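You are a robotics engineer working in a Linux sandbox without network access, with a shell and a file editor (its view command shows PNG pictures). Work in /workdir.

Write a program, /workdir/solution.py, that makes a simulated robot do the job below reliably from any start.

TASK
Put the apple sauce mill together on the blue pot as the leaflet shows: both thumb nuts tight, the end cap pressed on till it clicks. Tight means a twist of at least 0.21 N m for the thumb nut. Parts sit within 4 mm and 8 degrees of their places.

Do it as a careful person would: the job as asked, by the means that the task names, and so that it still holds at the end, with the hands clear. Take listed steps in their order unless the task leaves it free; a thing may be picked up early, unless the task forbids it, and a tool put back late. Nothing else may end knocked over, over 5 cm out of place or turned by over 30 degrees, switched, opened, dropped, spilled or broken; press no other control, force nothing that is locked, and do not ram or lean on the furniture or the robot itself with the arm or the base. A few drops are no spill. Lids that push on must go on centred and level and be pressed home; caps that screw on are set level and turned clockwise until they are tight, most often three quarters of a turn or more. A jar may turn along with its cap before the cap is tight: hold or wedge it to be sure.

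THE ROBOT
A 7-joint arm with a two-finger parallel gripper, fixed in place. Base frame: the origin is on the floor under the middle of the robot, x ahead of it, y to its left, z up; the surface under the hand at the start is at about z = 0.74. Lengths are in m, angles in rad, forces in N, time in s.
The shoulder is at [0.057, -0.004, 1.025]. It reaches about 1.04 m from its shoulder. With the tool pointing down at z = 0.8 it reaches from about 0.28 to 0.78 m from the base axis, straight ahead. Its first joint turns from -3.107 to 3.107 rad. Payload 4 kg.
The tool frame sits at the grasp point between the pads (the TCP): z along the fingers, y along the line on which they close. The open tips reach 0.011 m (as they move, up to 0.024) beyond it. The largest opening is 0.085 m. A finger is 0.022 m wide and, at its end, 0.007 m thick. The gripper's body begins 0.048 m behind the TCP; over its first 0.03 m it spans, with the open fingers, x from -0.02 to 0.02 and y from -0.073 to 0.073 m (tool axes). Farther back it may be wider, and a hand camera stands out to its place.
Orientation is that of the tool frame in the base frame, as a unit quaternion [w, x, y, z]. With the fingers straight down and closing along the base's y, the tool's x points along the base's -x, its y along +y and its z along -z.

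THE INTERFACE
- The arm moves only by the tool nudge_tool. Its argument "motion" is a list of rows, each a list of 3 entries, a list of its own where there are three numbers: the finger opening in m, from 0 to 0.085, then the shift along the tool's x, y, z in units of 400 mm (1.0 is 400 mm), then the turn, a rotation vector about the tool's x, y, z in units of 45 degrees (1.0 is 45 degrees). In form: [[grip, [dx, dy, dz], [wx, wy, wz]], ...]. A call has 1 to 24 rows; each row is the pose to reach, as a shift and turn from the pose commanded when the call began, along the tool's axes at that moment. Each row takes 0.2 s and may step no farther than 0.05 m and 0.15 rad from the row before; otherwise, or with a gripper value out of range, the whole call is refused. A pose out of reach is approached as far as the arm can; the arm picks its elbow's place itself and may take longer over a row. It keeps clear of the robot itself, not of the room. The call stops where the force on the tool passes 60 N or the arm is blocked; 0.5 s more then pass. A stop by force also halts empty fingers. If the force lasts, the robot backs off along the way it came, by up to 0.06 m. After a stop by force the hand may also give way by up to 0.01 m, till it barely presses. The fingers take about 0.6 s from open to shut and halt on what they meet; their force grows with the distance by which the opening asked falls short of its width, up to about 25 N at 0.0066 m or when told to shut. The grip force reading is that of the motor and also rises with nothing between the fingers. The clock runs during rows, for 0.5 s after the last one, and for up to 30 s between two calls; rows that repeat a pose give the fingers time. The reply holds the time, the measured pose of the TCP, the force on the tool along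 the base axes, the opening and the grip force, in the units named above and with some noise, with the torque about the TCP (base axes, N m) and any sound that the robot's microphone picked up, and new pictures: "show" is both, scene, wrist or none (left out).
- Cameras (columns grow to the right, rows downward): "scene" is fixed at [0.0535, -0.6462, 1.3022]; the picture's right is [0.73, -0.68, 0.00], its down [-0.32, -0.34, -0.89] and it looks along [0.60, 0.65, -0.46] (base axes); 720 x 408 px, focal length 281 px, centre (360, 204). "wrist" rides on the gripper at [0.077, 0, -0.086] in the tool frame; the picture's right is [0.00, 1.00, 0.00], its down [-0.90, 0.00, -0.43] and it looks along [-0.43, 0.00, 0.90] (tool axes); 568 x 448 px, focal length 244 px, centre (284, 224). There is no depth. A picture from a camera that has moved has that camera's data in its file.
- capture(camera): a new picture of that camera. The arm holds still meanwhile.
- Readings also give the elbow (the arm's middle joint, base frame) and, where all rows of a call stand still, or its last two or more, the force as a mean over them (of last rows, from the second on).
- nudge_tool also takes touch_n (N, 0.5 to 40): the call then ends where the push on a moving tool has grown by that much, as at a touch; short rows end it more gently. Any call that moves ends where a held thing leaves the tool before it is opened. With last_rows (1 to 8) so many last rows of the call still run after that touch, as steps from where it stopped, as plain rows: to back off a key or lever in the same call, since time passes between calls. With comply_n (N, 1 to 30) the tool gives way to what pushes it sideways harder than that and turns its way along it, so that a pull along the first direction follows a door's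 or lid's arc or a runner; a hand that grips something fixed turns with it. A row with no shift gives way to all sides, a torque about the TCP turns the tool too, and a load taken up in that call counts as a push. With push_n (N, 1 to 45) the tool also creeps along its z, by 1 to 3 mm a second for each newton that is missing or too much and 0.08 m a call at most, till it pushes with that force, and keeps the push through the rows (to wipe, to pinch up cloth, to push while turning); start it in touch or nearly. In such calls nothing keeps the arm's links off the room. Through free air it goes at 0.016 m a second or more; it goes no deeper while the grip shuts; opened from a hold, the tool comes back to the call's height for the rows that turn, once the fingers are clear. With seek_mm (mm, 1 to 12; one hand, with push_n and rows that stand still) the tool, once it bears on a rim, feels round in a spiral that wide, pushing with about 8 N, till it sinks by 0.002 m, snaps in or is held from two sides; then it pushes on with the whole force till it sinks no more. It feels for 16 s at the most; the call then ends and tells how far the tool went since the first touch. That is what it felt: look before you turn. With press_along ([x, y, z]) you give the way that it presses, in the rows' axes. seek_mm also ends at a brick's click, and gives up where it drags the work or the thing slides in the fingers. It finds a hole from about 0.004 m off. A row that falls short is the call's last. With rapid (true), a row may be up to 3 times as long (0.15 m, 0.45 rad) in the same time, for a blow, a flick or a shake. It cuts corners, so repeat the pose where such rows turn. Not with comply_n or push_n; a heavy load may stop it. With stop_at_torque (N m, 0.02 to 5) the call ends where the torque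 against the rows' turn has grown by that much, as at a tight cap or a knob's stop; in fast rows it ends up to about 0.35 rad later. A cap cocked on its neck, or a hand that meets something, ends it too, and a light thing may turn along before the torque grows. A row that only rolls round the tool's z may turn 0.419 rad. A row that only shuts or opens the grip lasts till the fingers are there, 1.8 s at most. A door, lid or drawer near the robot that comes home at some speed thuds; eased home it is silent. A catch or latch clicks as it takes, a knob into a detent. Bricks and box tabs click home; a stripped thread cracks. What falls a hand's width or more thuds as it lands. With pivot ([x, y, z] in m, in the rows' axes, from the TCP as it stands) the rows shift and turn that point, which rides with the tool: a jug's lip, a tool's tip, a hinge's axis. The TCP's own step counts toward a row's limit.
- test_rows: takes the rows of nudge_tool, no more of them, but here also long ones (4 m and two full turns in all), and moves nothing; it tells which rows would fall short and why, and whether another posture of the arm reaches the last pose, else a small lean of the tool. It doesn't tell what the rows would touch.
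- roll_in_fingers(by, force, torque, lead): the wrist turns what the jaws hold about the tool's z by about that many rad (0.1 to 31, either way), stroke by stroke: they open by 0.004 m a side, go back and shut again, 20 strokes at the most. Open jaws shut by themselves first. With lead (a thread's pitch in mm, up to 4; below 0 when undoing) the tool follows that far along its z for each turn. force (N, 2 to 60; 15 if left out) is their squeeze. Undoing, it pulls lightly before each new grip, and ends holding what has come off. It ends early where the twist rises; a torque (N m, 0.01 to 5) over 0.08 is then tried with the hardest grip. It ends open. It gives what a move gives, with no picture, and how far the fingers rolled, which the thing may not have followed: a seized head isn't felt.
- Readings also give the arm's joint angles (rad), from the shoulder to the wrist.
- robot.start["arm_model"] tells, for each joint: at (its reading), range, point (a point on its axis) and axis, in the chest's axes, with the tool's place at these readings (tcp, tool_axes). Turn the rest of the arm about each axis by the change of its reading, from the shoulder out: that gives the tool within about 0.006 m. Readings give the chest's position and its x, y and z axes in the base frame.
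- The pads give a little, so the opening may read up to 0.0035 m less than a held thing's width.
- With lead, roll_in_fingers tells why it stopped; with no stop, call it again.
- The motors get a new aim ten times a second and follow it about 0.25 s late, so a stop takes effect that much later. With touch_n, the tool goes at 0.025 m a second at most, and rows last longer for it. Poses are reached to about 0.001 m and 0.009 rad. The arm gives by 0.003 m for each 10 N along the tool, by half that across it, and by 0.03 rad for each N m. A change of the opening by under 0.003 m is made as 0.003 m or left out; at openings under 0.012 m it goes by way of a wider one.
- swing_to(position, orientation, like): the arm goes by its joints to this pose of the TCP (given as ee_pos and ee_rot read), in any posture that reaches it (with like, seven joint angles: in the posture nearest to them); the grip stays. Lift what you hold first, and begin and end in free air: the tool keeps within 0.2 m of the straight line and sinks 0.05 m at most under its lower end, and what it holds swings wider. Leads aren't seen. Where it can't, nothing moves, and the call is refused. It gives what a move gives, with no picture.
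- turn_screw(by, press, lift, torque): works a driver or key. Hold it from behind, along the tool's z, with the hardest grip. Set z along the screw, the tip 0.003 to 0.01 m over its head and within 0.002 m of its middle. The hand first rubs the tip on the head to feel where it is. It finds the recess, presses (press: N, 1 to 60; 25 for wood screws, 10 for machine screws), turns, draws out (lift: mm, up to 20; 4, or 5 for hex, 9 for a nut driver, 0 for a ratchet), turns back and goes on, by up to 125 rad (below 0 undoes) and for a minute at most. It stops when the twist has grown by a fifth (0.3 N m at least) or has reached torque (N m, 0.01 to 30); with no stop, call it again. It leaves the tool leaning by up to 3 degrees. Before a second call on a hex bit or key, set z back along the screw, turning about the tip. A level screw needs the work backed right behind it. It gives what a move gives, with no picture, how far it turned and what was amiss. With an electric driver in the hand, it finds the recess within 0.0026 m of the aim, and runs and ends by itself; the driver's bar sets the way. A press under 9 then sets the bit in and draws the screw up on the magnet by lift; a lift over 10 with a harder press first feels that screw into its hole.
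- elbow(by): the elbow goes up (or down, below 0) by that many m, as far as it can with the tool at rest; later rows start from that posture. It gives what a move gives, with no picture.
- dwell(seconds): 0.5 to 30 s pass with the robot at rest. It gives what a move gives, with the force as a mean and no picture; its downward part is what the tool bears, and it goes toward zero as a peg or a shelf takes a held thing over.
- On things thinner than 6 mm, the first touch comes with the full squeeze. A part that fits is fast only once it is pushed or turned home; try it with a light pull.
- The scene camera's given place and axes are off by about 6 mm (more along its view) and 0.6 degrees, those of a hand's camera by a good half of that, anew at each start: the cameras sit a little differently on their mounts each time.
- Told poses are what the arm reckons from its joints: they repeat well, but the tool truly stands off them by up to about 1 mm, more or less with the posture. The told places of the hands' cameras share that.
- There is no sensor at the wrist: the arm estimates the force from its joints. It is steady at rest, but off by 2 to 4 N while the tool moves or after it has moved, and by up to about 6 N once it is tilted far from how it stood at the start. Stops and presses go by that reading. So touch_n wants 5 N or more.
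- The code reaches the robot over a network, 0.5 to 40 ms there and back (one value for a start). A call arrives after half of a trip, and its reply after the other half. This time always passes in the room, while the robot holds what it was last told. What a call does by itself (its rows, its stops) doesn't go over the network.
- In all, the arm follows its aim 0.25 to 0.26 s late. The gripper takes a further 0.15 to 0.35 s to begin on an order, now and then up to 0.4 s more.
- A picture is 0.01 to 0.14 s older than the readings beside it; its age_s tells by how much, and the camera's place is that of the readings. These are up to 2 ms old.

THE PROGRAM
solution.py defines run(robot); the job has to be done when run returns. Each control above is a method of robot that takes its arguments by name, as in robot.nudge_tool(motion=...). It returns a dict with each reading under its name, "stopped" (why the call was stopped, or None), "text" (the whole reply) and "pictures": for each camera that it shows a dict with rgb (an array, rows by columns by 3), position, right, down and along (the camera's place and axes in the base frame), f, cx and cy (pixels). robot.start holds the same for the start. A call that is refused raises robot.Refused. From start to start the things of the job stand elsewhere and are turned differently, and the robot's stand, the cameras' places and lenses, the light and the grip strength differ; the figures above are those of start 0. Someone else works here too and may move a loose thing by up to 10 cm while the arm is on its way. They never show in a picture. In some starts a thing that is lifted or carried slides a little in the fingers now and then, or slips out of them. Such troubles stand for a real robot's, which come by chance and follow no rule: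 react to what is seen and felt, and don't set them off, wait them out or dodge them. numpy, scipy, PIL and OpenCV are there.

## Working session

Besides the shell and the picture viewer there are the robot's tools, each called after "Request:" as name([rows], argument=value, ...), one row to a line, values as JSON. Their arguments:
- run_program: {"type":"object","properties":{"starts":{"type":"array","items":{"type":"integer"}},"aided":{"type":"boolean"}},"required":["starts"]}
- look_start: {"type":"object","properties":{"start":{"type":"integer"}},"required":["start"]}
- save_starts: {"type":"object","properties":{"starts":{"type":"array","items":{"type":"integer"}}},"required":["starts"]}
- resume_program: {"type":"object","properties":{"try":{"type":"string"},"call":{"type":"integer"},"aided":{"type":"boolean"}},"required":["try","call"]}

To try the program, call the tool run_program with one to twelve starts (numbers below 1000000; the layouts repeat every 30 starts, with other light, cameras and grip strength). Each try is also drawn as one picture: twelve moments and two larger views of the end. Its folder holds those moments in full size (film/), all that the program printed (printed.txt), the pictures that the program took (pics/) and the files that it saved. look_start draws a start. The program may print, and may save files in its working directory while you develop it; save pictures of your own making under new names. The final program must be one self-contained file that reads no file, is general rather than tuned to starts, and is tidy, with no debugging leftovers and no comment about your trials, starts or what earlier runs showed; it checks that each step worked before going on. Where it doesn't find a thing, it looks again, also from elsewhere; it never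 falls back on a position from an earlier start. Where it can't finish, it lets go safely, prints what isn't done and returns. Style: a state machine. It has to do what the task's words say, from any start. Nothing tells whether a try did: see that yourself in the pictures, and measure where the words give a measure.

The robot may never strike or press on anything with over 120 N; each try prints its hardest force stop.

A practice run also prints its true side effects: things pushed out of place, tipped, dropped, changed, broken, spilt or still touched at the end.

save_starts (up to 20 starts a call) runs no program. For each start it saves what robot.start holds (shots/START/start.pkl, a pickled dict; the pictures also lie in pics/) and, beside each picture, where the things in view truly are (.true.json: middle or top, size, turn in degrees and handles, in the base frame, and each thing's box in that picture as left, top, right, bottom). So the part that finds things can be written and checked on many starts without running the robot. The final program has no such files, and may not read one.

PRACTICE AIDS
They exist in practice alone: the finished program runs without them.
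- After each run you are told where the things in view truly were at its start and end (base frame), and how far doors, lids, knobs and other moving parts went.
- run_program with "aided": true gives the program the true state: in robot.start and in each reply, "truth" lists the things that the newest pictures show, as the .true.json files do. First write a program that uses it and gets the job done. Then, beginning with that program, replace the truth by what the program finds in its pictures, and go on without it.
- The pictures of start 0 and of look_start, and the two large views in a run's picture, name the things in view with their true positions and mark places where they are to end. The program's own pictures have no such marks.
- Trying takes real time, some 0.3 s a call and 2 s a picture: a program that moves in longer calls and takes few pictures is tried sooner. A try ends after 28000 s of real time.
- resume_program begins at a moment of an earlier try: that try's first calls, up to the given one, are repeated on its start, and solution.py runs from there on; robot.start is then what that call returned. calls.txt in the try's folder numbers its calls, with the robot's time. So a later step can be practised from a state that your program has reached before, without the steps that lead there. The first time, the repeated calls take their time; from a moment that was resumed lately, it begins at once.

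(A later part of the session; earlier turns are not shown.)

```bash
cd /workdir && cat src/40_hand.py src/50_planner.py
```

```text
# ---------------------------------------------------------------- the arm

SHOULDER = np.array([0.06, 0.0, 1.0247])
UPPER, FORE, WRIST = 0.4208, 0.3143, 0.3095
LOWEST = np.array([-3.0, -2.1, -3.0, 0.33, -2.95, -1.98, -2.95])
HIGHEST = np.array([3.0, 2.1, 3.0, 2.48, 2.95, 1.98, 2.95])
FLIP = np.diag([-1.0, -1.0, 1.0, 1.0])
DOWN = np.diag([1.0, -1.0, -1.0, 1.0])


def tool_at(at, heading, tilt=0.0):
    """The tool pointing down with the camera toward heading; tilt swings the fingers that way too."""
    return pose(at) @ rot_z(heading) @ rot_y(-tilt) @ DOWN


def bearing(at):
    return float(np.arctan2(at[1] - SHOULDER[1], at[0] - SHOULDER[0]))


def radius(at):
    return float(np.hypot(at[0] - SHOULDER[0], at[1] - SHOULDER[1]))


def joints_for(T, like=None):
    """Joint angles for a pose with the elbow straight up: those nearest to like, else the least strained, or None."""
    w = T[:3, 3] - WRIST * T[:3, 2] - SHOULDER
    bend = (w @ w - UPPER ** 2 - FORE ** 2) / (2 * UPPER * FORE)
    q1, q4 = np.arctan2(w[1], w[0]), np.arccos(np.clip(bend, -1, 1))
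    q2 = np.arctan2(np.hypot(w[0], w[1]), w[2]) - np.arctan2(FORE * np.sin(q4), UPPER + FORE * np.cos(q4))
    M = (rot_z(q1) @ rot_y(q2 + q4)).T @ T @ FLIP
    options = [np.array([q1, q2, 0, q4, -np.arctan2(s * M[1, 2], s * M[0, 2]), s * np.arccos(np.clip(M[2, 2], -1, 1)),
                         -np.arctan2(s * M[2, 1], -s * M[2, 0])]) for s in (1, -1)]
    if like is not None:
        return min((like + wrap(q - like) for q in options), key=lambda q: np.abs(q - like).sum())
    return min((q for q in options if np.all(q >= LOWEST) and np.all(q <= HIGHEST)), key=strain, default=None)


def within_reach(T):
    q = joints_for(T, np.zeros(7))
    return LOWEST[3] <= q[3] <= HIGHEST[3] and abs(q[5]) <= HIGHEST[5]


def strain(q):
    return 0.2 * q[4] ** 2 + 0.1 * q[6] ** 2


def tool_for(q):
    return (pose(SHOULDER) @ rot_z(q[0]) @ rot_y(q[1]) @ shift(z=UPPER) @ rot_z(-q[2]) @ rot_y(q[3]) @ shift(z=FORE)
            @ rot_z(-q[4]) @ rot_y(q[5]) @ shift(z=WRIST) @ rot_z(-q[6]) @ FLIP)


def between(A, B, step, turn):
    """Poses along the straight way from A to B, B included."""
    w = turn_between(A, B)
    n = pieces(max(distance(A, B) / step, np.linalg.norm(w) / turn))
    return [moved(A, (B - A)[:3, 3] * t, A[:3, :3] @ w * t) for t in np.arange(1, n + 1) / n]


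class Hand:
    """The robot's controls in terms of poses in the base frame."""

    def __init__(self, robot):
        self.robot = robot
        self.mount = np.eye(4)
        self.bias = np.zeros(3)
        self.grip = 0.085
        self.take(robot.start)

    def take(self, reply):
        w, x, y, z = reply["ee_rot"]
        self.reading = pose(reply["ee_pos"], Rotation.from_quat([x, y, z, w]).as_rotvec())
        self.force = np.array(reply["ft_force"], float)
        self.width = reply["grip_width"]
        self.joints = np.array(reply["joint angles"], float)
        self.stopped, self.text = reply.get("stopped"), reply.get("text", "")

    @property
    def tool(self):
        return moved(self.reading, self.bias)

    def look(self):
        """A picture of the hand's camera, whose told place also refines the tool's."""
        view = View(self.robot.capture(camera="wrist")["pictures"]["wrist"], self.width, self.mount)
        self.bias = (view.told @ inv(CAMERA))[:3, 3] - self.reading[:3, 3]
        return view

    def rows(self, poses, **options):
        """One call through the poses; False where it was stopped."""
        here = self.tool
        motion = [[float(self.grip), (apply(inv(here), T[:3, 3]) / 0.4).tolist(),
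                   (turn_between(here, T) / (np.pi / 4)).tolist()] for T in poses]
        self.take(self.robot.nudge_tool(motion=motion, **options))
        return not self.stopped

    def line(self, goal, step=0.04, turn=0.13, rest=1, **options):
        """Goes straight to a pose; False where it was stopped."""
        while True:
            way = between(self.tool, goal, step, turn)
            if len(way) <= 20:
                return self.rows(way + [goal] * rest, **options)
            if not self.rows(way[:18], **options):
                return False

    def set_grip(self, opening, rest=2):
        self.grip = opening
        self.rows([self.tool] * rest)

    def swing(self, goal, joints):
        """Goes to a pose by the straight way between the joint angles, in stages where that way bulges."""
        way = np.array([tool_for(q)[:3, 3] for q in np.linspace(self.joints, joints, 11)])
        bulge = np.linalg.norm(way - np.linspace(way[0], way[-1], 11), axis=1).max()
        if bulge > 0.12 or way[:, 2].min() < min(way[0, 2], way[-1, 2]) - 0.03:
            middle = (self.joints + joints) / 2
            return self.swing(tool_for(middle), middle) and self.swing(goal, joints)
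        x, y, z, w = Rotation.from_matrix(goal[:3, :3]).as_quat().tolist()
        self.take(self.robot.swing_to(position=goal[:3, 3].tolist(), orientation=[w, x, y, z], like=joints.tolist()))
        return not self.stopped


# ---------------------------------------------------------------- ways to hold the parts

Hold = namedtuple("Hold", "tool width opening pitch cost")
Move = namedtuple("Move", "name hold goal purpose cost")

ALL_ROUND = np.radians(np.arange(0, 360, 15))
PITCHES = np.radians([0, *(side * p for p in (8, 16, 24, 32, 45, 60, 75, 90, 105, 120, 135, 150) for side in (1, -1))])


def pinches(point, floor, width, headings=ALL_ROUND, cost=0.0):
    """Holds across an upright piece at a point (mm), with the finger tips no lower than floor."""
    out = []
    for pitch in PITCHES:
        depth = (point[2] - floor - 11 * abs(np.sin(pitch))) / np.cos(pitch) if abs(pitch) < 1 else 4
        depth = max(depth, 2.5)
        back = shift(z=MM * depth - tip_of(MM * width))
        out += [Hold(tool_at(MM * np.array(point), heading, pitch) @ back, MM * width, MM * (width + 16), pitch,
                     cost + 1.5 * pitch ** 2) for heading in headings]
    return out


def wall_holds(radius, height, slope, width, pitches):
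    """Holds on the rim of a round wall (mm) that leans outward by slope."""
    return [Hold(rot_z(a) @ shift(MM * radius, 0, MM * height) @ rot_y(slope) @ tool_at((0, 0, 0), side, pitch)
                 @ shift(z=0.002), MM * width, 0.03, 0.0, 6 * pitch ** 2)
            for a in ALL_ROUND for side in (np.pi / 2, -np.pi / 2) for pitch in pitches]


def clear_of_part(name, holds):
    tree = cKDTree(KINDS[name].cloud)
    out = []
    for hold in holds:
        balls = hand_balls(hold.opening)
        if (tree.query(apply(hold.tool, balls[:, :3]))[0] - balls[:, 3]).min() > 0:
            out.append(hold)
    return out


HOLDS = {name: clear_of_part(name, holds) for name, holds in {
    "pot": wall_holds(75.3, 72, 0, 4.7, (0, 0.25, -0.25, 0.5, -0.5)),
    "hopper": wall_holds(85.75, 66, 0.518, 2.5, (0, 0.25, -0.25)),
    "disc": pinches((0, 0, 13), 5, 20),
    "rotor": pinches((0, 0, 57), 45, 10),
    "sleeve": pinches((0, 0, 20), 10, 20.8),
    "bar": [hold for x in (0, 50, -50, 85, -85) for hold in pinches((x, 0, 6), 2, 24, (0, np.pi), abs(x) / 20)],
    "nut": pinches((0, 0, 11), 3.5, 26.6),
    "crank": pinches((0, 0, 7), 2, 22, (0, np.pi)) + pinches((64, 0, 28), 16, 23.7, cost=1.0),
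    "cap": pinches((0, 0, 8), 2, 18.6),
}.items()}


# ---------------------------------------------------------------- planning

HEADROOM = 0.125


def lifted(T, by):
    return moved(T, (0, 0, by))


def drawn_back(T, by):
    return T @ shift(z=-by)


def way_in(T):
    """How far back along the fingers the approach to a grasp begins."""
    return float(np.clip((TABLE + HEADROOM + 0.024 - T[2, 3]) / max(-T[2, 2], 0.1), 0.06, 0.2))


def effort(*poses):
    """How awkward the worst of these poses is for the arm; infinite if one is out of reach."""
    worst = 0.0
    for T in poses:
        q = joints_for(T)
        if q is None:
            return np.inf
        worst = max(worst, strain(q) + 3 * max(0.65 - q[3], 0) + 0.8 * np.exp(-(q[5] / 0.3) ** 2))
    return worst


def load_balls(name, T):
    points = apply(T, thinned(KINDS[name].cloud, 0.012))
    return np.c_[points, np.full(len(points), 0.005)]


class Room:
    """What the hand has to keep clear of: the table and parts, and, less exactly known, clutter and a fence."""

    def __init__(self, clouds, clutter, fence):
        self.parts, self.clutter = (cKDTree(np.vstack([[(0, 0, -9.0)], *c])) for c in (clouds, [clutter]))
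        self.fence = fence

    def gaps(self, poses, balls):
        """At each pose, the least gap to what is known exactly, and to the rest."""
        poses = np.asarray(poses)
        at = balls[:, :3] @ poses[:, :3, :3].transpose(0, 2, 1) + poses[:, None, :3, 3]
        height = at[..., 2] - TABLE
        hard = np.minimum(self.parts.query(at, distance_upper_bound=0.07)[0], height)
        soft = np.minimum(self.clutter.query(at, distance_upper_bound=0.07)[0],
                          np.minimum(self.fence[0] + 0.5 * height - at[..., 0], self.fence[1] - at[..., 1]))
        return (hard - balls[:, 3]).min(axis=1), (soft - balls[:, 3]).min(axis=1)

    def crowding(self, poses, balls):
        hard, soft = (gap.min() for gap in self.gaps(poses, balls))
        return np.inf if hard < 0.0008 else 0.3 * ramp(hard, 0.012, 0) + 200 * max(0.006 - soft, 0)

    def pick_cost(self, name, T, hold):
        """The cost of going in to a part at T and drawing it out again."""
        A = T @ hold.tool
        if A[2, 2] > -0.4:
            return np.inf
        cost = hold.cost + effort(A, drawn_back(A, way_in(A)))
        if np.isfinite(cost):
            way = [drawn_back(A, s) for s in (0, 0.008, 0.02, 0.035, 0.055, 0.08, way_in(A))]
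            cost += self.crowding(way, hand_balls(hold.opening))
        if np.isfinite(cost) and name != "pot":
            cloud = apply(T, KINDS[name].cloud[::3])
            out = cloud - np.arange(0.008, 0.07, 0.006)[:, None, None] * A[:3, 2]
            if self.parts.query(out, distance_upper_bound=0.003)[0].min() < 0.0025:
                return np.inf
        return cost

    def place_cost(self, hold, goal, entry):
        """The cost of lowering a held part from entry above goal, letting go and drawing back."""
        A = goal @ hold.tool
        if A[2, 2] > -0.4:
            return np.inf
        way = [A, lifted(A, entry + 0.012), drawn_back(A, 0.06)]
        cost = effort(*way)
        if np.isfinite(cost):
            way += [lifted(A, 0.015), lifted(A, 0.04), drawn_back(A, 0.02), drawn_back(A, 0.04)]
            cost += self.crowding(way, hand_balls(hold.opening))
        return cost

    def best_move(self, name, T, purpose, goals, entry=0.02, there=None):
        """The cheapest way to bring a part from T to one of goals(hold), a list of (pose, extra cost); or None."""
        kind = kind_of(name)
        picks = sorted(((self.pick_cost(kind, T, hold), i) for i, hold in enumerate(HOLDS[kind])))
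        best = None
        for cost, i in picks:
            hold = HOLDS[kind][i]
            for goal, extra in goals(hold) if cost < (best.cost if best else np.inf) else ():
                if cost + extra < (best.cost if best else np.inf):
                    total = cost + extra + (there or self).place_cost(hold, goal, entry)
                    if np.isfinite(total):
                        total += 0.15 * np.abs(joints_for(T @ hold.tool) - joints_for(goal @ hold.tool))[4:].sum()
                    if total < (best.cost if best else np.inf):
                        best = Move(name, hold, goal, purpose, total)
        return best

    def route(self, start, joints, goal, balls):
        """Two poses, over start and over goal, between which the arm can swing freely; None if there are none."""
        best, widest = None, 0.002
        for z in np.arange(min(start[2, 3], goal[2, 3]), 1.12, 0.02):
            ends = raised(start, z), raised(goal, z)
            if ends[0] is None or ends[1] is None:
                continue
            a = joints + joints_for(ends[0], joints) - joints_for(start, joints)
            b = joints_for(ends[1], joints_for(goal))
            hard, soft = self.gaps([tool_for(a + (b - a) * t) for t in np.linspace(0, 1, 40)], balls)
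            gap = min(hard.min(), soft.min() + 0.012)
            for low, high in zip((start, goal), ends):
                if np.linalg.norm((low - high)[:2, 3]) > 0.001 and self.gaps(between(low, high, 0.01, 1), balls)[0].min() < -0.002:
                    gap = 0
            if gap > 0.018:
                return ends
            if gap > widest:
                best, widest = ends, gap
        return best


def raised(T, z):
    """T lifted to a height, and drawn toward the shoulder as far as the arm's reach demands."""
    if z <= T[2, 3]:
        return T
    T = lifted(T, z - T[2, 3])
    inward = unit((SHOULDER - T[:3, 3]) * [1, 1, 0])
    return next(filter(within_reach, (moved(T, inward * s) for s in np.arange(0, 0.12, 0.005))), None)


def kind_of(name):
    return name.split()[-1]


# ---------------------------------------------------------------- the mill and the table

STEPS = ("hopper", "disc", "rotor", "sleeve", "bar", "first nut", "second nut", "crank", "cap")
SEATS = {"hopper": (59, 23), "disc": (62, 10), "rotor": (67, 15), "sleeve": (94, 68), "bar": (125, 37),
         "nut": (141, 6), "crank": (139, 23), "cap": (152, 10)}
NUT_GRIP = 0.028
UPRIGHT_REACH = 0.683


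class World:
    """Where things are believed to be, and the choice of what to move next."""

    def __init__(self):
        self.poses = {}
        self.fitted = []
        self.parked = set()
        self.clutter = np.zeros((0, 3))
        self.fence = (1.2, 0.27)
        self.front = 0.4

    def pending(self):
        return [name for name in STEPS if name not in self.fitted]

    def cloud(self, name, T=None):
        return apply(self.poses[name] if T is None else T, KINDS[kind_of(name)].cloud)

    def room(self, without=(), more=()):
        clouds = [self.cloud(name) for name in self.poses if name not in without]
        return Room(clouds + list(more), self.clutter, self.fence)

    def mark_out(self):
        """The parts stand on the table and clear of the walls, which bounds where the hand may go."""
        middles = np.array([T[:3, 3] for T in self.poses.values()])
        far = max(self.cloud(name)[:, 0].max() for name in self.poses)
        self.fence = (far + 0.03, max(middles[:, 1].max() + 0.115, 0.27))
        self.front = middles[:, 0].min()

    def mill(self):
        """The pot with all that has been fitted, as one shape in the pot's frame."""
        return sum((SHAPES[kind_of(name)].placed(inv(self.poses["pot"]) @ self.poses[name]) for name in self.fitted),
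                   SHAPES["pot"])

    def move_mill(self, T):
        change = T @ inv(self.poses["pot"])
        for name in ["pot", *self.fitted]:
            self.poses[name] = change @ self.poses[name]

    def seat(self, name, pot=None):
        """Where a part belongs; those on the shaft follow the disc and the rotor as they were seen to sit."""
        pot = self.poses["pot"] if pot is None else pot
        x = {"first nut": STUD, "second nut": -STUD}.get(name, 0)
        T = pot @ shift(MM * x, 0, MM * SEATS[kind_of(name)][0])
        guide, weight = {"rotor": ("disc", 1), "sleeve": ("rotor", 1), "bar": ("rotor", 0.5), "crank": ("rotor", 1),
                         "cap": ("rotor", 1)}.get(name, (None, 0))
        if guide in self.fitted:
            T = moved(T, weight * (self.poses[guide] - pot)[:3, 3] * [1, 1, 0])
        return T

    def finished_mill(self, pot, before=None):
        steps = STEPS[:STEPS.index(before)] if before else STEPS
        return [self.cloud("pot", pot)] + [self.cloud(name, self.seat(name, pot)) for name in steps]

    def fitting(self, name, room):
        """The move that takes a part straight to its seat."""
        seat = self.seat(name)

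        def goals(hold):
            if KINDS[kind_of(name)].period:
                return [(seat @ rot_z(a), 0) for a in (0, np.pi)]
            ahead = bearing(seat[:3, 3]) - yaw_of(seat @ hold.tool)
            return [(seat @ rot_z(ahead + a), 0) for a in (0, 0.5, -0.5, 1.0, -1.0, 1.57, -1.57, 2.2, -2.2)]

        return room.best_move(name, self.poses[name], "fit", goals, MM * SEATS[kind_of(name)][1])

    def free_spots(self, name, room):
        """Places within easy reach where a part has room, the roomiest first, each with a cost."""
        x, y = np.meshgrid(np.arange(self.front, 0.72, 0.02), np.arange(-0.6, self.fence[1] - 0.12, 0.02))
        spots = np.array([p for p in np.c_[x.ravel(), y.ravel(), np.full(x.size, TABLE)] if 0.33 < radius(p) < 0.64])
        gap = np.min([tree.query(lifted_spots)[0] for tree in (room.parts, room.clutter)
                      for lifted_spots in (spots + z * UP for z in (0.01, 0.07, 0.13))], axis=0)
        gap -= np.linalg.norm(KINDS[kind_of(name)].cloud[:, :2], axis=1).max()
        cost = 3 * ramp(gap, 0.07, 0) + 2 * np.linalg.norm(spots - self.poses["pot"][:3, 3], axis=1)
        out = []
        for i in np.argsort(cost):
            if gap[i] > 0.012 and len(out) < 4 and all(np.linalg.norm(spots[i] - p) > 0.06 for p, _ in out):
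                out.append((spots[i], cost[i]))
        return out

    def parking(self, name, room, keep_free=()):
        """The move that stands a part on a free spot, upright or at least more so than now."""
        T, kind = self.poses[name], KINDS[kind_of(name)]
        there = self.room([name], [*self.finished_mill(self.poses["pot"]), *keep_free])
        spots = self.free_spots(name, there)

        def goals(hold):
            stands = [(np.eye(4), 0)]
            if lean_of(T) > 2.3:
                stands.append((pose(turn=hold.tool[:3, 1] * np.sign(hold.pitch) * np.pi / 2), 4))
            elif lean_of(T) > 1:
                stands.append((T, 6))
            out = []
            for P, extra in stands:
                P = moved(P, -apply(P, kind.middle) * [1, 1, 0] - apply(P, kind.cloud)[:, 2].min() * UP)
                for spot, cost in spots:
                    for a in ALL_ROUND[::2]:
                        goal = pose(spot) @ rot_z(bearing(spot) + a - yaw_of(P @ hold.tool)) @ P
                        facing = 1 + goal[:3, 2] @ unit((spot - SHOULDER) * [1, 1, 0]) if extra else 0
                        out.append((goal, cost + extra + 3 * facing))
            return out

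        return room.best_move(name, T, "park", goals, there=there)

    def in_the_way(self, points, margin, but=()):
        """The loose parts that come within margin of these points."""
        tree = cKDTree(points)
        return [name for name in self.poses if name not in (*but, "pot", *self.fitted)
                and tree.query(self.cloud(name), distance_upper_bound=margin)[0].min() < margin]

    def pot_in_reach(self, pot, slack=0.0):
        return max(radius(apply(pot, (MM * x, 0, 0))) for x in (STUD, -STUD)) < UPRIGHT_REACH + slack

    def dragging(self):
        """The pull that brings both studs under the upright hand, or the move that clears its way."""
        pot, room, alone = self.poses["pot"], self.room(["pot"]), self.room(list(self.poses))
        outline = thinned(self.cloud("pot"), 0.008)
        options = []
        for hold in HOLDS["pot"]:
            way = unit((pot @ hold.tool - pot)[:3, 3] * [1, 1, 0])
            length = next((s for s in np.arange(0.01, 0.2, 0.005) if self.pot_in_reach(moved(pot, s * way), -0.005)), None)
            if length is None:
                continue
            goal = moved(pot, length * way)
            swept = np.vstack([outline + s * way for s in np.linspace(0, length + 0.005, 12)[1:]])
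            blockers = self.in_the_way(swept, 0.01)
            cost = room.pick_cost("pot", pot, hold) + alone.place_cost(hold, goal, 0) + 25 * length + 2 * len(blockers)
            cost += 0.05 * np.sum(room.clutter.query(swept, distance_upper_bound=0.006)[0] < 1)
            options.append((Move("pot", hold, goal, "drag", cost), blockers, swept))
        for move, blockers, swept in sorted(options, key=lambda option: option[0].cost)[:6]:
            if np.isfinite(move.cost):
                move = self.parking(blockers[0], self.room(blockers[:1]), [swept]) if blockers else move
                if move:
                    return move
        return None

    def uncovering(self, name, margin):
        """The move that takes away another part which lies over this one or within margin of it."""
        above = np.vstack([self.cloud(name)[::2] + z * UP for z in np.arange(0.006, 0.1, 0.006)])
        others = self.in_the_way(above, margin, [name])
        return next(filter(None, (self.parking(other, self.room([other]), [above]) for other in others)), None)

    def next_move(self):
        """What to move next, or None if no way is found."""
        name, pot = self.pending()[0], self.poses["pot"]
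        if not self.fitted:
            if not self.pot_in_reach(pot, 0.004):
                return self.dragging()
            for later in STEPS[1:]:
                if later in self.poses and later not in self.parked and lean_of(self.poses[later]) < 1:
                    if not self.fitting(later, self.room(STEPS, self.finished_mill(pot, later))):
                        move = self.parking(later, self.room([later]))
                        if move:
                            return move
        move = self.uncovering(name, 0.004) if lean_of(self.poses[name]) < 0.1 else None
        if move:
            return move
        direct = self.fitting(name, self.room([name]))
        if direct and (direct.cost < 3 or name in self.parked or name == "hopper"):
            return direct
        return self.parking(name, self.room([name])) or direct or self.uncovering(name, 0.04)
```

```bash
cd /workdir && cat src/60_job.py
```

```text
# ---------------------------------------------------------------- the job

AREA = ((0.2, 1.0), (-0.7, 0.7))
SEARCH_ORDER = ("pot", "hopper", "bar", "sleeve", "cap", "first nut", "second nut", "crank", "disc", "rotor")
SURE, LIKELY, FAINT = 0.45, 0.33, 0.15
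WIDE = (6, 4, 3, 2, 1.5, 1, 0.7)
TRIAL_OFFSETS = MM * np.array([(0, 0), (0, 0), (0.9, 0), (-0.9, 0), (0, 0.9), (0, -0.9), (1.4, 1.4), (-1.4, -1.4)])
TWIST = 0.36


def station(reach, side, z, turn, tilt):
    return tool_at((SHOULDER[0] + reach * np.cos(side), reach * np.sin(side), z), side + turn, tilt)


FIRST_STATIONS = [station(reach, side, 1.0, turn, tilt) for reach, side, turn, tilt in (
    (0.40, 0.42, 0, 0.05), (0.40, -0.55, 0, 0.05), (0.58, -0.5, 0, 0.35), (0.58, -0.1, 0, 0.35), (0.58, 0.3, 0, 0.35),
    (0.52, 0.32, 0.9, 0.55))]
MORE_STATIONS = [station(reach, side, 0.99, turn, tilt) for reach, side, turn, tilt in (
    (0.45, 0.6, 0.4, 0.3), (0.66, 0.55, 0, 0.4), (0.74, 0.3, 0, 0.45), (0.74, 0.0, 0, 0.45), (0.74, -0.3, 0, 0.45),
    (0.66, -0.65, 0, 0.4), (0.45, -0.7, -0.4, 0.3), (0.42, 0.0, 0, 0.2))]


class Trouble(Exception):
    """A step did not go as planned."""


class Job:
    """The state machine. Each state is a method that returns the next state, or None at the end."""

    def __init__(self, robot):
        self.robot = robot
        self.hand = Hand(robot)
        self.world = World()
        self.calibrated = False
        self.move = None
        self.origin = None
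        self.held = None
        self.loose_nuts = []
        self.cap_loose = False
        self.tries = Counter()

    def run(self):
        state = self.survey
        while state:
            try:
                state = state()
            except (Trouble, self.robot.Refused) as trouble:
                print(f"{state.__name__}: {trouble}")
                state = self.recover if state != self.give_up else None

    def count(self, what, limit):
        """Counts one more try at something; False once there have been too many."""
        self.tries[what] += 1
        return self.tries[what] <= limit

    # ------------------------------------------------------------ moving

    def go(self, goal, **options):
        """Goes straight to a pose; a second call makes up for what a load that has gone leaves over."""
        for _ in range(2):
            if not self.hand.line(goal, **options):
                raise Trouble(self.hand.stopped)
            if distance(self.hand.tool, goal) < 0.005:
                return

    def travel(self, goal):
        """Goes to a pose over the top of whatever stands between."""
        hand, holding = self.hand, self.held is not None
        balls = hand_balls(max(hand.width, hand.grip))
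        if holding:
            balls = np.vstack([balls, load_balls(kind_of(self.move.name), self.held)])
        ends = self.world.room([self.move.name] if holding else []).route(hand.tool, hand.joints, goal, balls)
        if ends is None:
            raise Trouble("no free way")
        if distance(hand.tool, ends[0]) > 0.002:
            self.go(ends[0], step=0.025, rest=0)
        posture = joints_for(goal)
        if not hand.swing(ends[1], joints_for(ends[1], hand.joints if posture is None else posture)):
            raise Trouble(hand.stopped)
        self.go(goal, step=0.02, rest=2)

    def tour(self, stations):
        """Pictures from those stations that can be reached safely."""
        views, room = [], self.world.room()
        self.hand.grip = 0.085
        for T in stations:
            if joints_for(T) is not None and min(room.gaps([T], hand_balls(0.085))) > 0:
                self.travel(T)
                views.append(self.hand.look())
        return views

    # ------------------------------------------------------------ finding

    def survey(self):
        """Looks over the table and finds all that is not yet fitted."""
        if not self.count(("survey", len(self.world.fitted)), 7):
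            return self.give_up
        views = self.tour(FIRST_STATIONS)
        if not self.calibrated:
            views += self.calibrate(views)
        self.locate(views, SURE)
        if len(self.world.poses) < len(SEARCH_ORDER):
            views += self.tour(MORE_STATIONS)
            self.locate(views, LIKELY)
        if not len(self.world.clutter):
            self.world.clutter = clutter_in(views, AREA)
        return self.choose

    def calibrate(self, views):
        """Finds the camera's true place on the hand from pictures of the pot and the bar; gives the new pictures."""
        more = []
        pot, sure = search(views, KINDS["pot"], AREA)
        if sure < FAINT or self.tries["recover"]:
            more = self.tour(MORE_STATIONS)
            pot, sure = search(views + more, KINDS["pot"], AREA)
        if sure < FAINT:
            raise Trouble("the pot is not to be seen")
        self.world.poses["pot"] = pot
        self.world.mark_out()
        reach, side = min(radius(pot[:3, 3]), 0.62), bearing(pot[:3, 3])
        more += self.tour([station(reach, side, z, turn, 0) for turn, z in ((1.9, 0.94), (0.65, 0.97), (-0.65, 0.94), (-1.9, 0.97))])
        bar, sure = search(views + more, KINDS["bar"], AREA)
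        things = [(SHAPES["pot"], pot)] + [(SHAPES["bar"], bar)] * (sure > FAINT)
        self.hand.mount, share = calibrated(views + more, things)
        if share < SURE:
            self.hand.mount = np.eye(4)
            raise Trouble("the pictures do not agree")
        self.calibrated = True
        return more

    def locate(self, views, enough):
        """Confirms the known parts in these pictures, then searches for the others."""
        world = self.world
        for view in views:
            view.remount(self.hand.mount)
        for searching in (False, True):
            for name in SEARCH_ORDER:
                kind = KINDS[kind_of(name)]
                if name in world.fitted or searching == (name in world.poses):
                    continue
                if searching:
                    T, sure = search(views, kind, AREA, (TABLE, TABLE + 0.011) if name == "rotor" else (TABLE,))
                elif name == "pot" and world.fitted:
                    T, sure = self.mill_pose(views)
                else:
                    T, sure = confirmed(views, kind, world.poses[name], reaches=WIDE)
                if sure < (enough if searching else LIKELY):
                    if name != "pot" or not world.fitted:
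                        world.poses.pop(name, None)
                    continue
                if name == "pot" and world.fitted:
                    world.move_mill(T)
                world.poses[name] = T
                for view in views:
                    view.hide(world.mill() if name == "pot" else kind.shape, T)
        if world.poses:
            world.mark_out()

    def mill_pose(self, views, **options):
        """The pot's pose from the edges of the mill as far as it is built, and the share of them that are met.

        One picture tells little of the mill's turn, so it counts as turned only where that fits clearly better.
        """
        shape, pot = self.world.mill(), self.world.poses["pot"]

        def placed(x):
            return moved(pot, (*x[:2], 0), x[2] * UP)

        def fit(spread, reaches):
            x, share, _ = adjust(lambda x: [(v, shape, inv(v.camera) @ placed(x), options) for v in views], spread, reaches)
            return placed(x), share

        steady, free = fit((0.0008, 0.0008, 1e-5), WIDE[2:]), fit((0.004, 0.004, 0.04), (9,) + WIDE)
        return free if free[1] > steady[1] + (0.05 if len(views) == 1 else 0) else steady

    # ------------------------------------------------------------ deciding

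    def choose(self):
        world = self.world
        if self.loose_nuts:
            return self.tighten
        if self.cap_loose:
            return self.press
        if not world.pending():
            return self.finish
        if "pot" not in world.poses or world.pending()[0] not in world.poses:
            return self.survey
        self.move = world.next_move()
        if self.move is None:
            print(f"no way to take the {world.pending()[0]}")
            return self.survey
        return self.approach if self.count(("take", self.move.name), 9) else self.give_up

    # ------------------------------------------------------------ taking

    def approach(self):
        """Goes in to the part, looking at it twice on the way."""
        hand, name, hold = self.hand, self.move.name, self.move.hold
        kind, T = KINDS[kind_of(name)], self.world.poses[name]
        hand.grip = hold.opening
        self.travel(drawn_back(T @ hold.tool, way_in(T @ hold.tool)))
        views = []
        for back in (0.045, 0.0):
            views.append(hand.look())
            T, sure = confirmed(views if freedom(kind, T).all() else views[-1:], kind, T, reaches=WIDE)
            if sure < LIKELY * 0.8:
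                raise Trouble(f"the {name} is not where it was")
            self.world.poses[name] = T
            if back:
                self.go(drawn_back(T @ hold.tool, back), step=0.02, rest=2)
        self.go(T @ hold.tool, step=0.005, rest=2, touch_n=10)
        return self.grasp

    def grasp(self):
        hand, name, hold = self.hand, self.move.name, self.move.hold
        hand.set_grip(0.0)
        if not self.gripping():
            raise Trouble(f"the fingers missed the {name}")
        self.origin = self.world.poses[name]
        if self.move.purpose == "drag":
            return self.drag
        self.held = inv(hold.tool)
        self.go(drawn_back(hand.tool, 0.04), step=0.012, rest=2)
        self.inspect_hold(hand.look())
        return self.carry

    def gripping(self):
        width = self.move.hold.width
        return max(width - 0.004, 0.001) < self.hand.width < width + 0.004

    def inspect_hold(self, view):
        name = self.move.name
        if not self.gripping():
            raise Trouble(f"the {name} has left the fingers")
        self.held, share = held_pose(view, SHAPES[kind_of(name)], inv(self.move.hold.tool), self.held)
        if share < 0.2:
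            raise Trouble(f"the {name} does not sit in the fingers as it should")

    def drag(self):
        """Pulls the pot over the table."""
        hand, world = self.hand, self.world
        by = (self.move.goal - self.origin)[:3, 3]
        start = hand.tool
        hand.line(moved(start, by), step=0.006, rest=2)
        world.poses["pot"] = moved(world.poses["pot"], (hand.tool - start)[:3, 3] * [1, 1, 0])
        self.let_go()
        world.poses["pot"], sure = confirmed([hand.look()], KINDS["pot"], world.poses["pot"], spread=0.006, reaches=(12, 8) + WIDE)
        return self.choose if sure > SURE else self.survey

    def let_go(self):
        self.held = None
        self.hand.set_grip(self.move.hold.opening)
        self.go(drawn_back(self.hand.tool, 0.055), step=0.015, rest=2)

    # ------------------------------------------------------------ placing

    def entry(self):
        return MM * SEATS[kind_of(self.move.name)][1] if self.move.purpose == "fit" else 0.012

    def tool_goal(self, above, aside=(0, 0)):
        return moved(self.move.goal, (*aside, above)) @ inv(self.held)

    def carry(self):
        self.travel(self.tool_goal(self.entry() + 0.012))
        return self.seat if self.move.purpose == "fit" else self.set_down

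    def set_down(self):
        hand, name = self.hand, self.move.name
        self.inspect_hold(hand.look())
        hand.line(self.tool_goal(-0.007), step=0.003, rest=2, touch_n=6)
        T = hand.tool @ self.held
        T = moved(self.move.goal, (T - self.move.goal)[:3, 3] * [1, 1, 0])
        self.world.poses[name] = T
        self.world.parked.add(name)
        self.let_go()
        self.world.poses[name], sure = confirmed([hand.look()], KINDS[kind_of(name)], T, reaches=WIDE)
        return self.choose if sure > LIKELY else self.survey

    def line_up(self):
        """Measures the held part and the mill in one picture, and moves the goal with the mill."""
        hand, world = self.hand, self.world
        view = hand.look()
        self.inspect_hold(view)
        cover = apply(hand.tool @ self.held, SHAPES[kind_of(self.move.name)].triangles)
        pot, share = self.mill_pose([view], cover=cover)
        if share < 0.25:
            raise Trouble("the mill is not where it was")
        self.move = self.move._replace(goal=pot @ inv(world.poses["pot"]) @ self.move.goal)
        world.move_mill(pot)

    def seat(self):
        """Lowers the part into its seat till it touches; where it stays high, tries again a little aside."""
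        hand, entry = self.hand, self.entry()
        self.line_up()
        for aside in TRIAL_OFFSETS:
            self.go(self.tool_goal(entry + 0.004, aside), step=0.008, rest=2)
            self.line_up()
            self.go(self.tool_goal(entry + 0.002, aside), rest=1)
            hand.line(self.tool_goal(-0.007, aside), step=0.004, rest=2, touch_n=6)
            if not self.gripping():
                raise Trouble(f"the {self.move.name} has left the fingers")
            if (hand.tool @ self.held - self.move.goal)[2, 3] < min(0.5 * entry, 0.004) or self.move.name == "cap":
                return self.release
        raise Trouble(f"the {self.move.name} does not go in")

    def release(self):
        """Lets go of the seated part and checks where it has come to sit."""
        hand, world, name = self.hand, self.world, self.move.name
        world.poses[name] = self.move.goal
        self.let_go()
        cover = apply(world.poses["pot"], world.mill().triangles)
        kind = KINDS[kind_of(name)]
        T, share = fitted([hand.look()], kind, self.move.goal, 0.0015, (1, 1, 0, 0, 0, kind.period > 0), WIDE, cover=cover)
        world.poses[name] = T
        if share < 0.25 or distance(T, self.move.goal) > 0.004:
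            raise Trouble(f"the {name} is not in its seat")
        world.fitted.append(name)
        print(f"the {name} is in place")
        if kind.name == "nut":
            self.loose_nuts.append(name)
        self.cap_loose = name == "cap"
        return self.choose

    # ------------------------------------------------------------ making fast

    def upright_over(self, name, height, opening):
        """Brings the upright hand over a fitted part; gives the tool's pose with the TCP height above its foot."""
        world = self.world
        at = world.poses[name][:3, 3] + height * UP
        room = world.room([name])
        options = [tool_at(at, bearing(at) + a) for a in (0, 0.4, -0.4, 0.8, -0.8, 1.2, -1.2)]
        A = min(options, key=lambda T: effort(T) + room.crowding([T], hand_balls(opening)))
        self.hand.grip = opening
        self.travel(lifted(A, 0.03))
        pot, share = self.mill_pose([self.hand.look()])
        if share < 0.25:
            raise Trouble("the mill is not where it was")
        A = pot @ inv(world.poses["pot"]) @ A
        world.move_mill(pot)
        return A

    def tighten(self):
        hand, name = self.hand, self.loose_nuts[0]
        if not self.count(("tighten", name), 4):
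            return self.give_up
        A = self.upright_over(name, NUT_GRIP, 0.04)
        self.go(A, step=0.005, rest=2, touch_n=10)
        for _ in range(4):
            hand.take(self.robot.roll_in_fingers(by=31, force=15, torque=TWIST, lead=1))
            if "rose to the torque" in hand.text:
                break
        self.world.poses[name] = lifted(self.world.poses[name], (hand.tool - A)[2, 3])
        hand.set_grip(0.04)
        self.go(lifted(hand.tool, 0.04), step=0.015)
        self.loose_nuts.pop(0)
        return self.choose

    def press(self):
        hand = self.hand
        if not self.count("press", 4):
            return self.give_up
        A = self.upright_over("cap", 0.016 + tip_of(0) + 0.008, 0.0)
        hand.line(lifted(A, -0.012), step=0.003, rest=0, touch_n=6)
        hand.rows([hand.tool] * 15, push_n=45)
        self.go(lifted(hand.tool, 0.03), step=0.015)
        self.cap_loose = False
        return self.choose

    # ------------------------------------------------------------ ending

    def recover(self):
        """Gets the hand free and empty after trouble, and looks again."""
        hand = self.hand
        if not self.count("recover", 25):
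            return self.give_up
        if self.held is not None and self.gripping():
            if not self.count(("put back", self.move.name), 4):
                return self.give_up
            self.move = self.move._replace(goal=self.origin, purpose="park")
            return self.carry
        if self.held is not None:
            self.world.poses.pop(self.move.name, None)
        self.held = None
        hand.set_grip(max(hand.grip, min(hand.width + 0.016, 0.085)))
        hand.line(drawn_back(hand.tool, 0.04), step=0.01)
        return self.survey

    def finish(self):
        self.travel(FIRST_STATIONS[3])
        print("the mill is together, both nuts are tight and the cap is pressed on")

    def give_up(self):
        undone = [f"fit the {name}" for name in self.world.pending()] + [f"tighten the {name}" for name in self.loose_nuts]
        print("not done: " + ", ".join(undone + ["press the cap on"] * self.cap_loose))


def run(robot):
    Job(robot).run()
```

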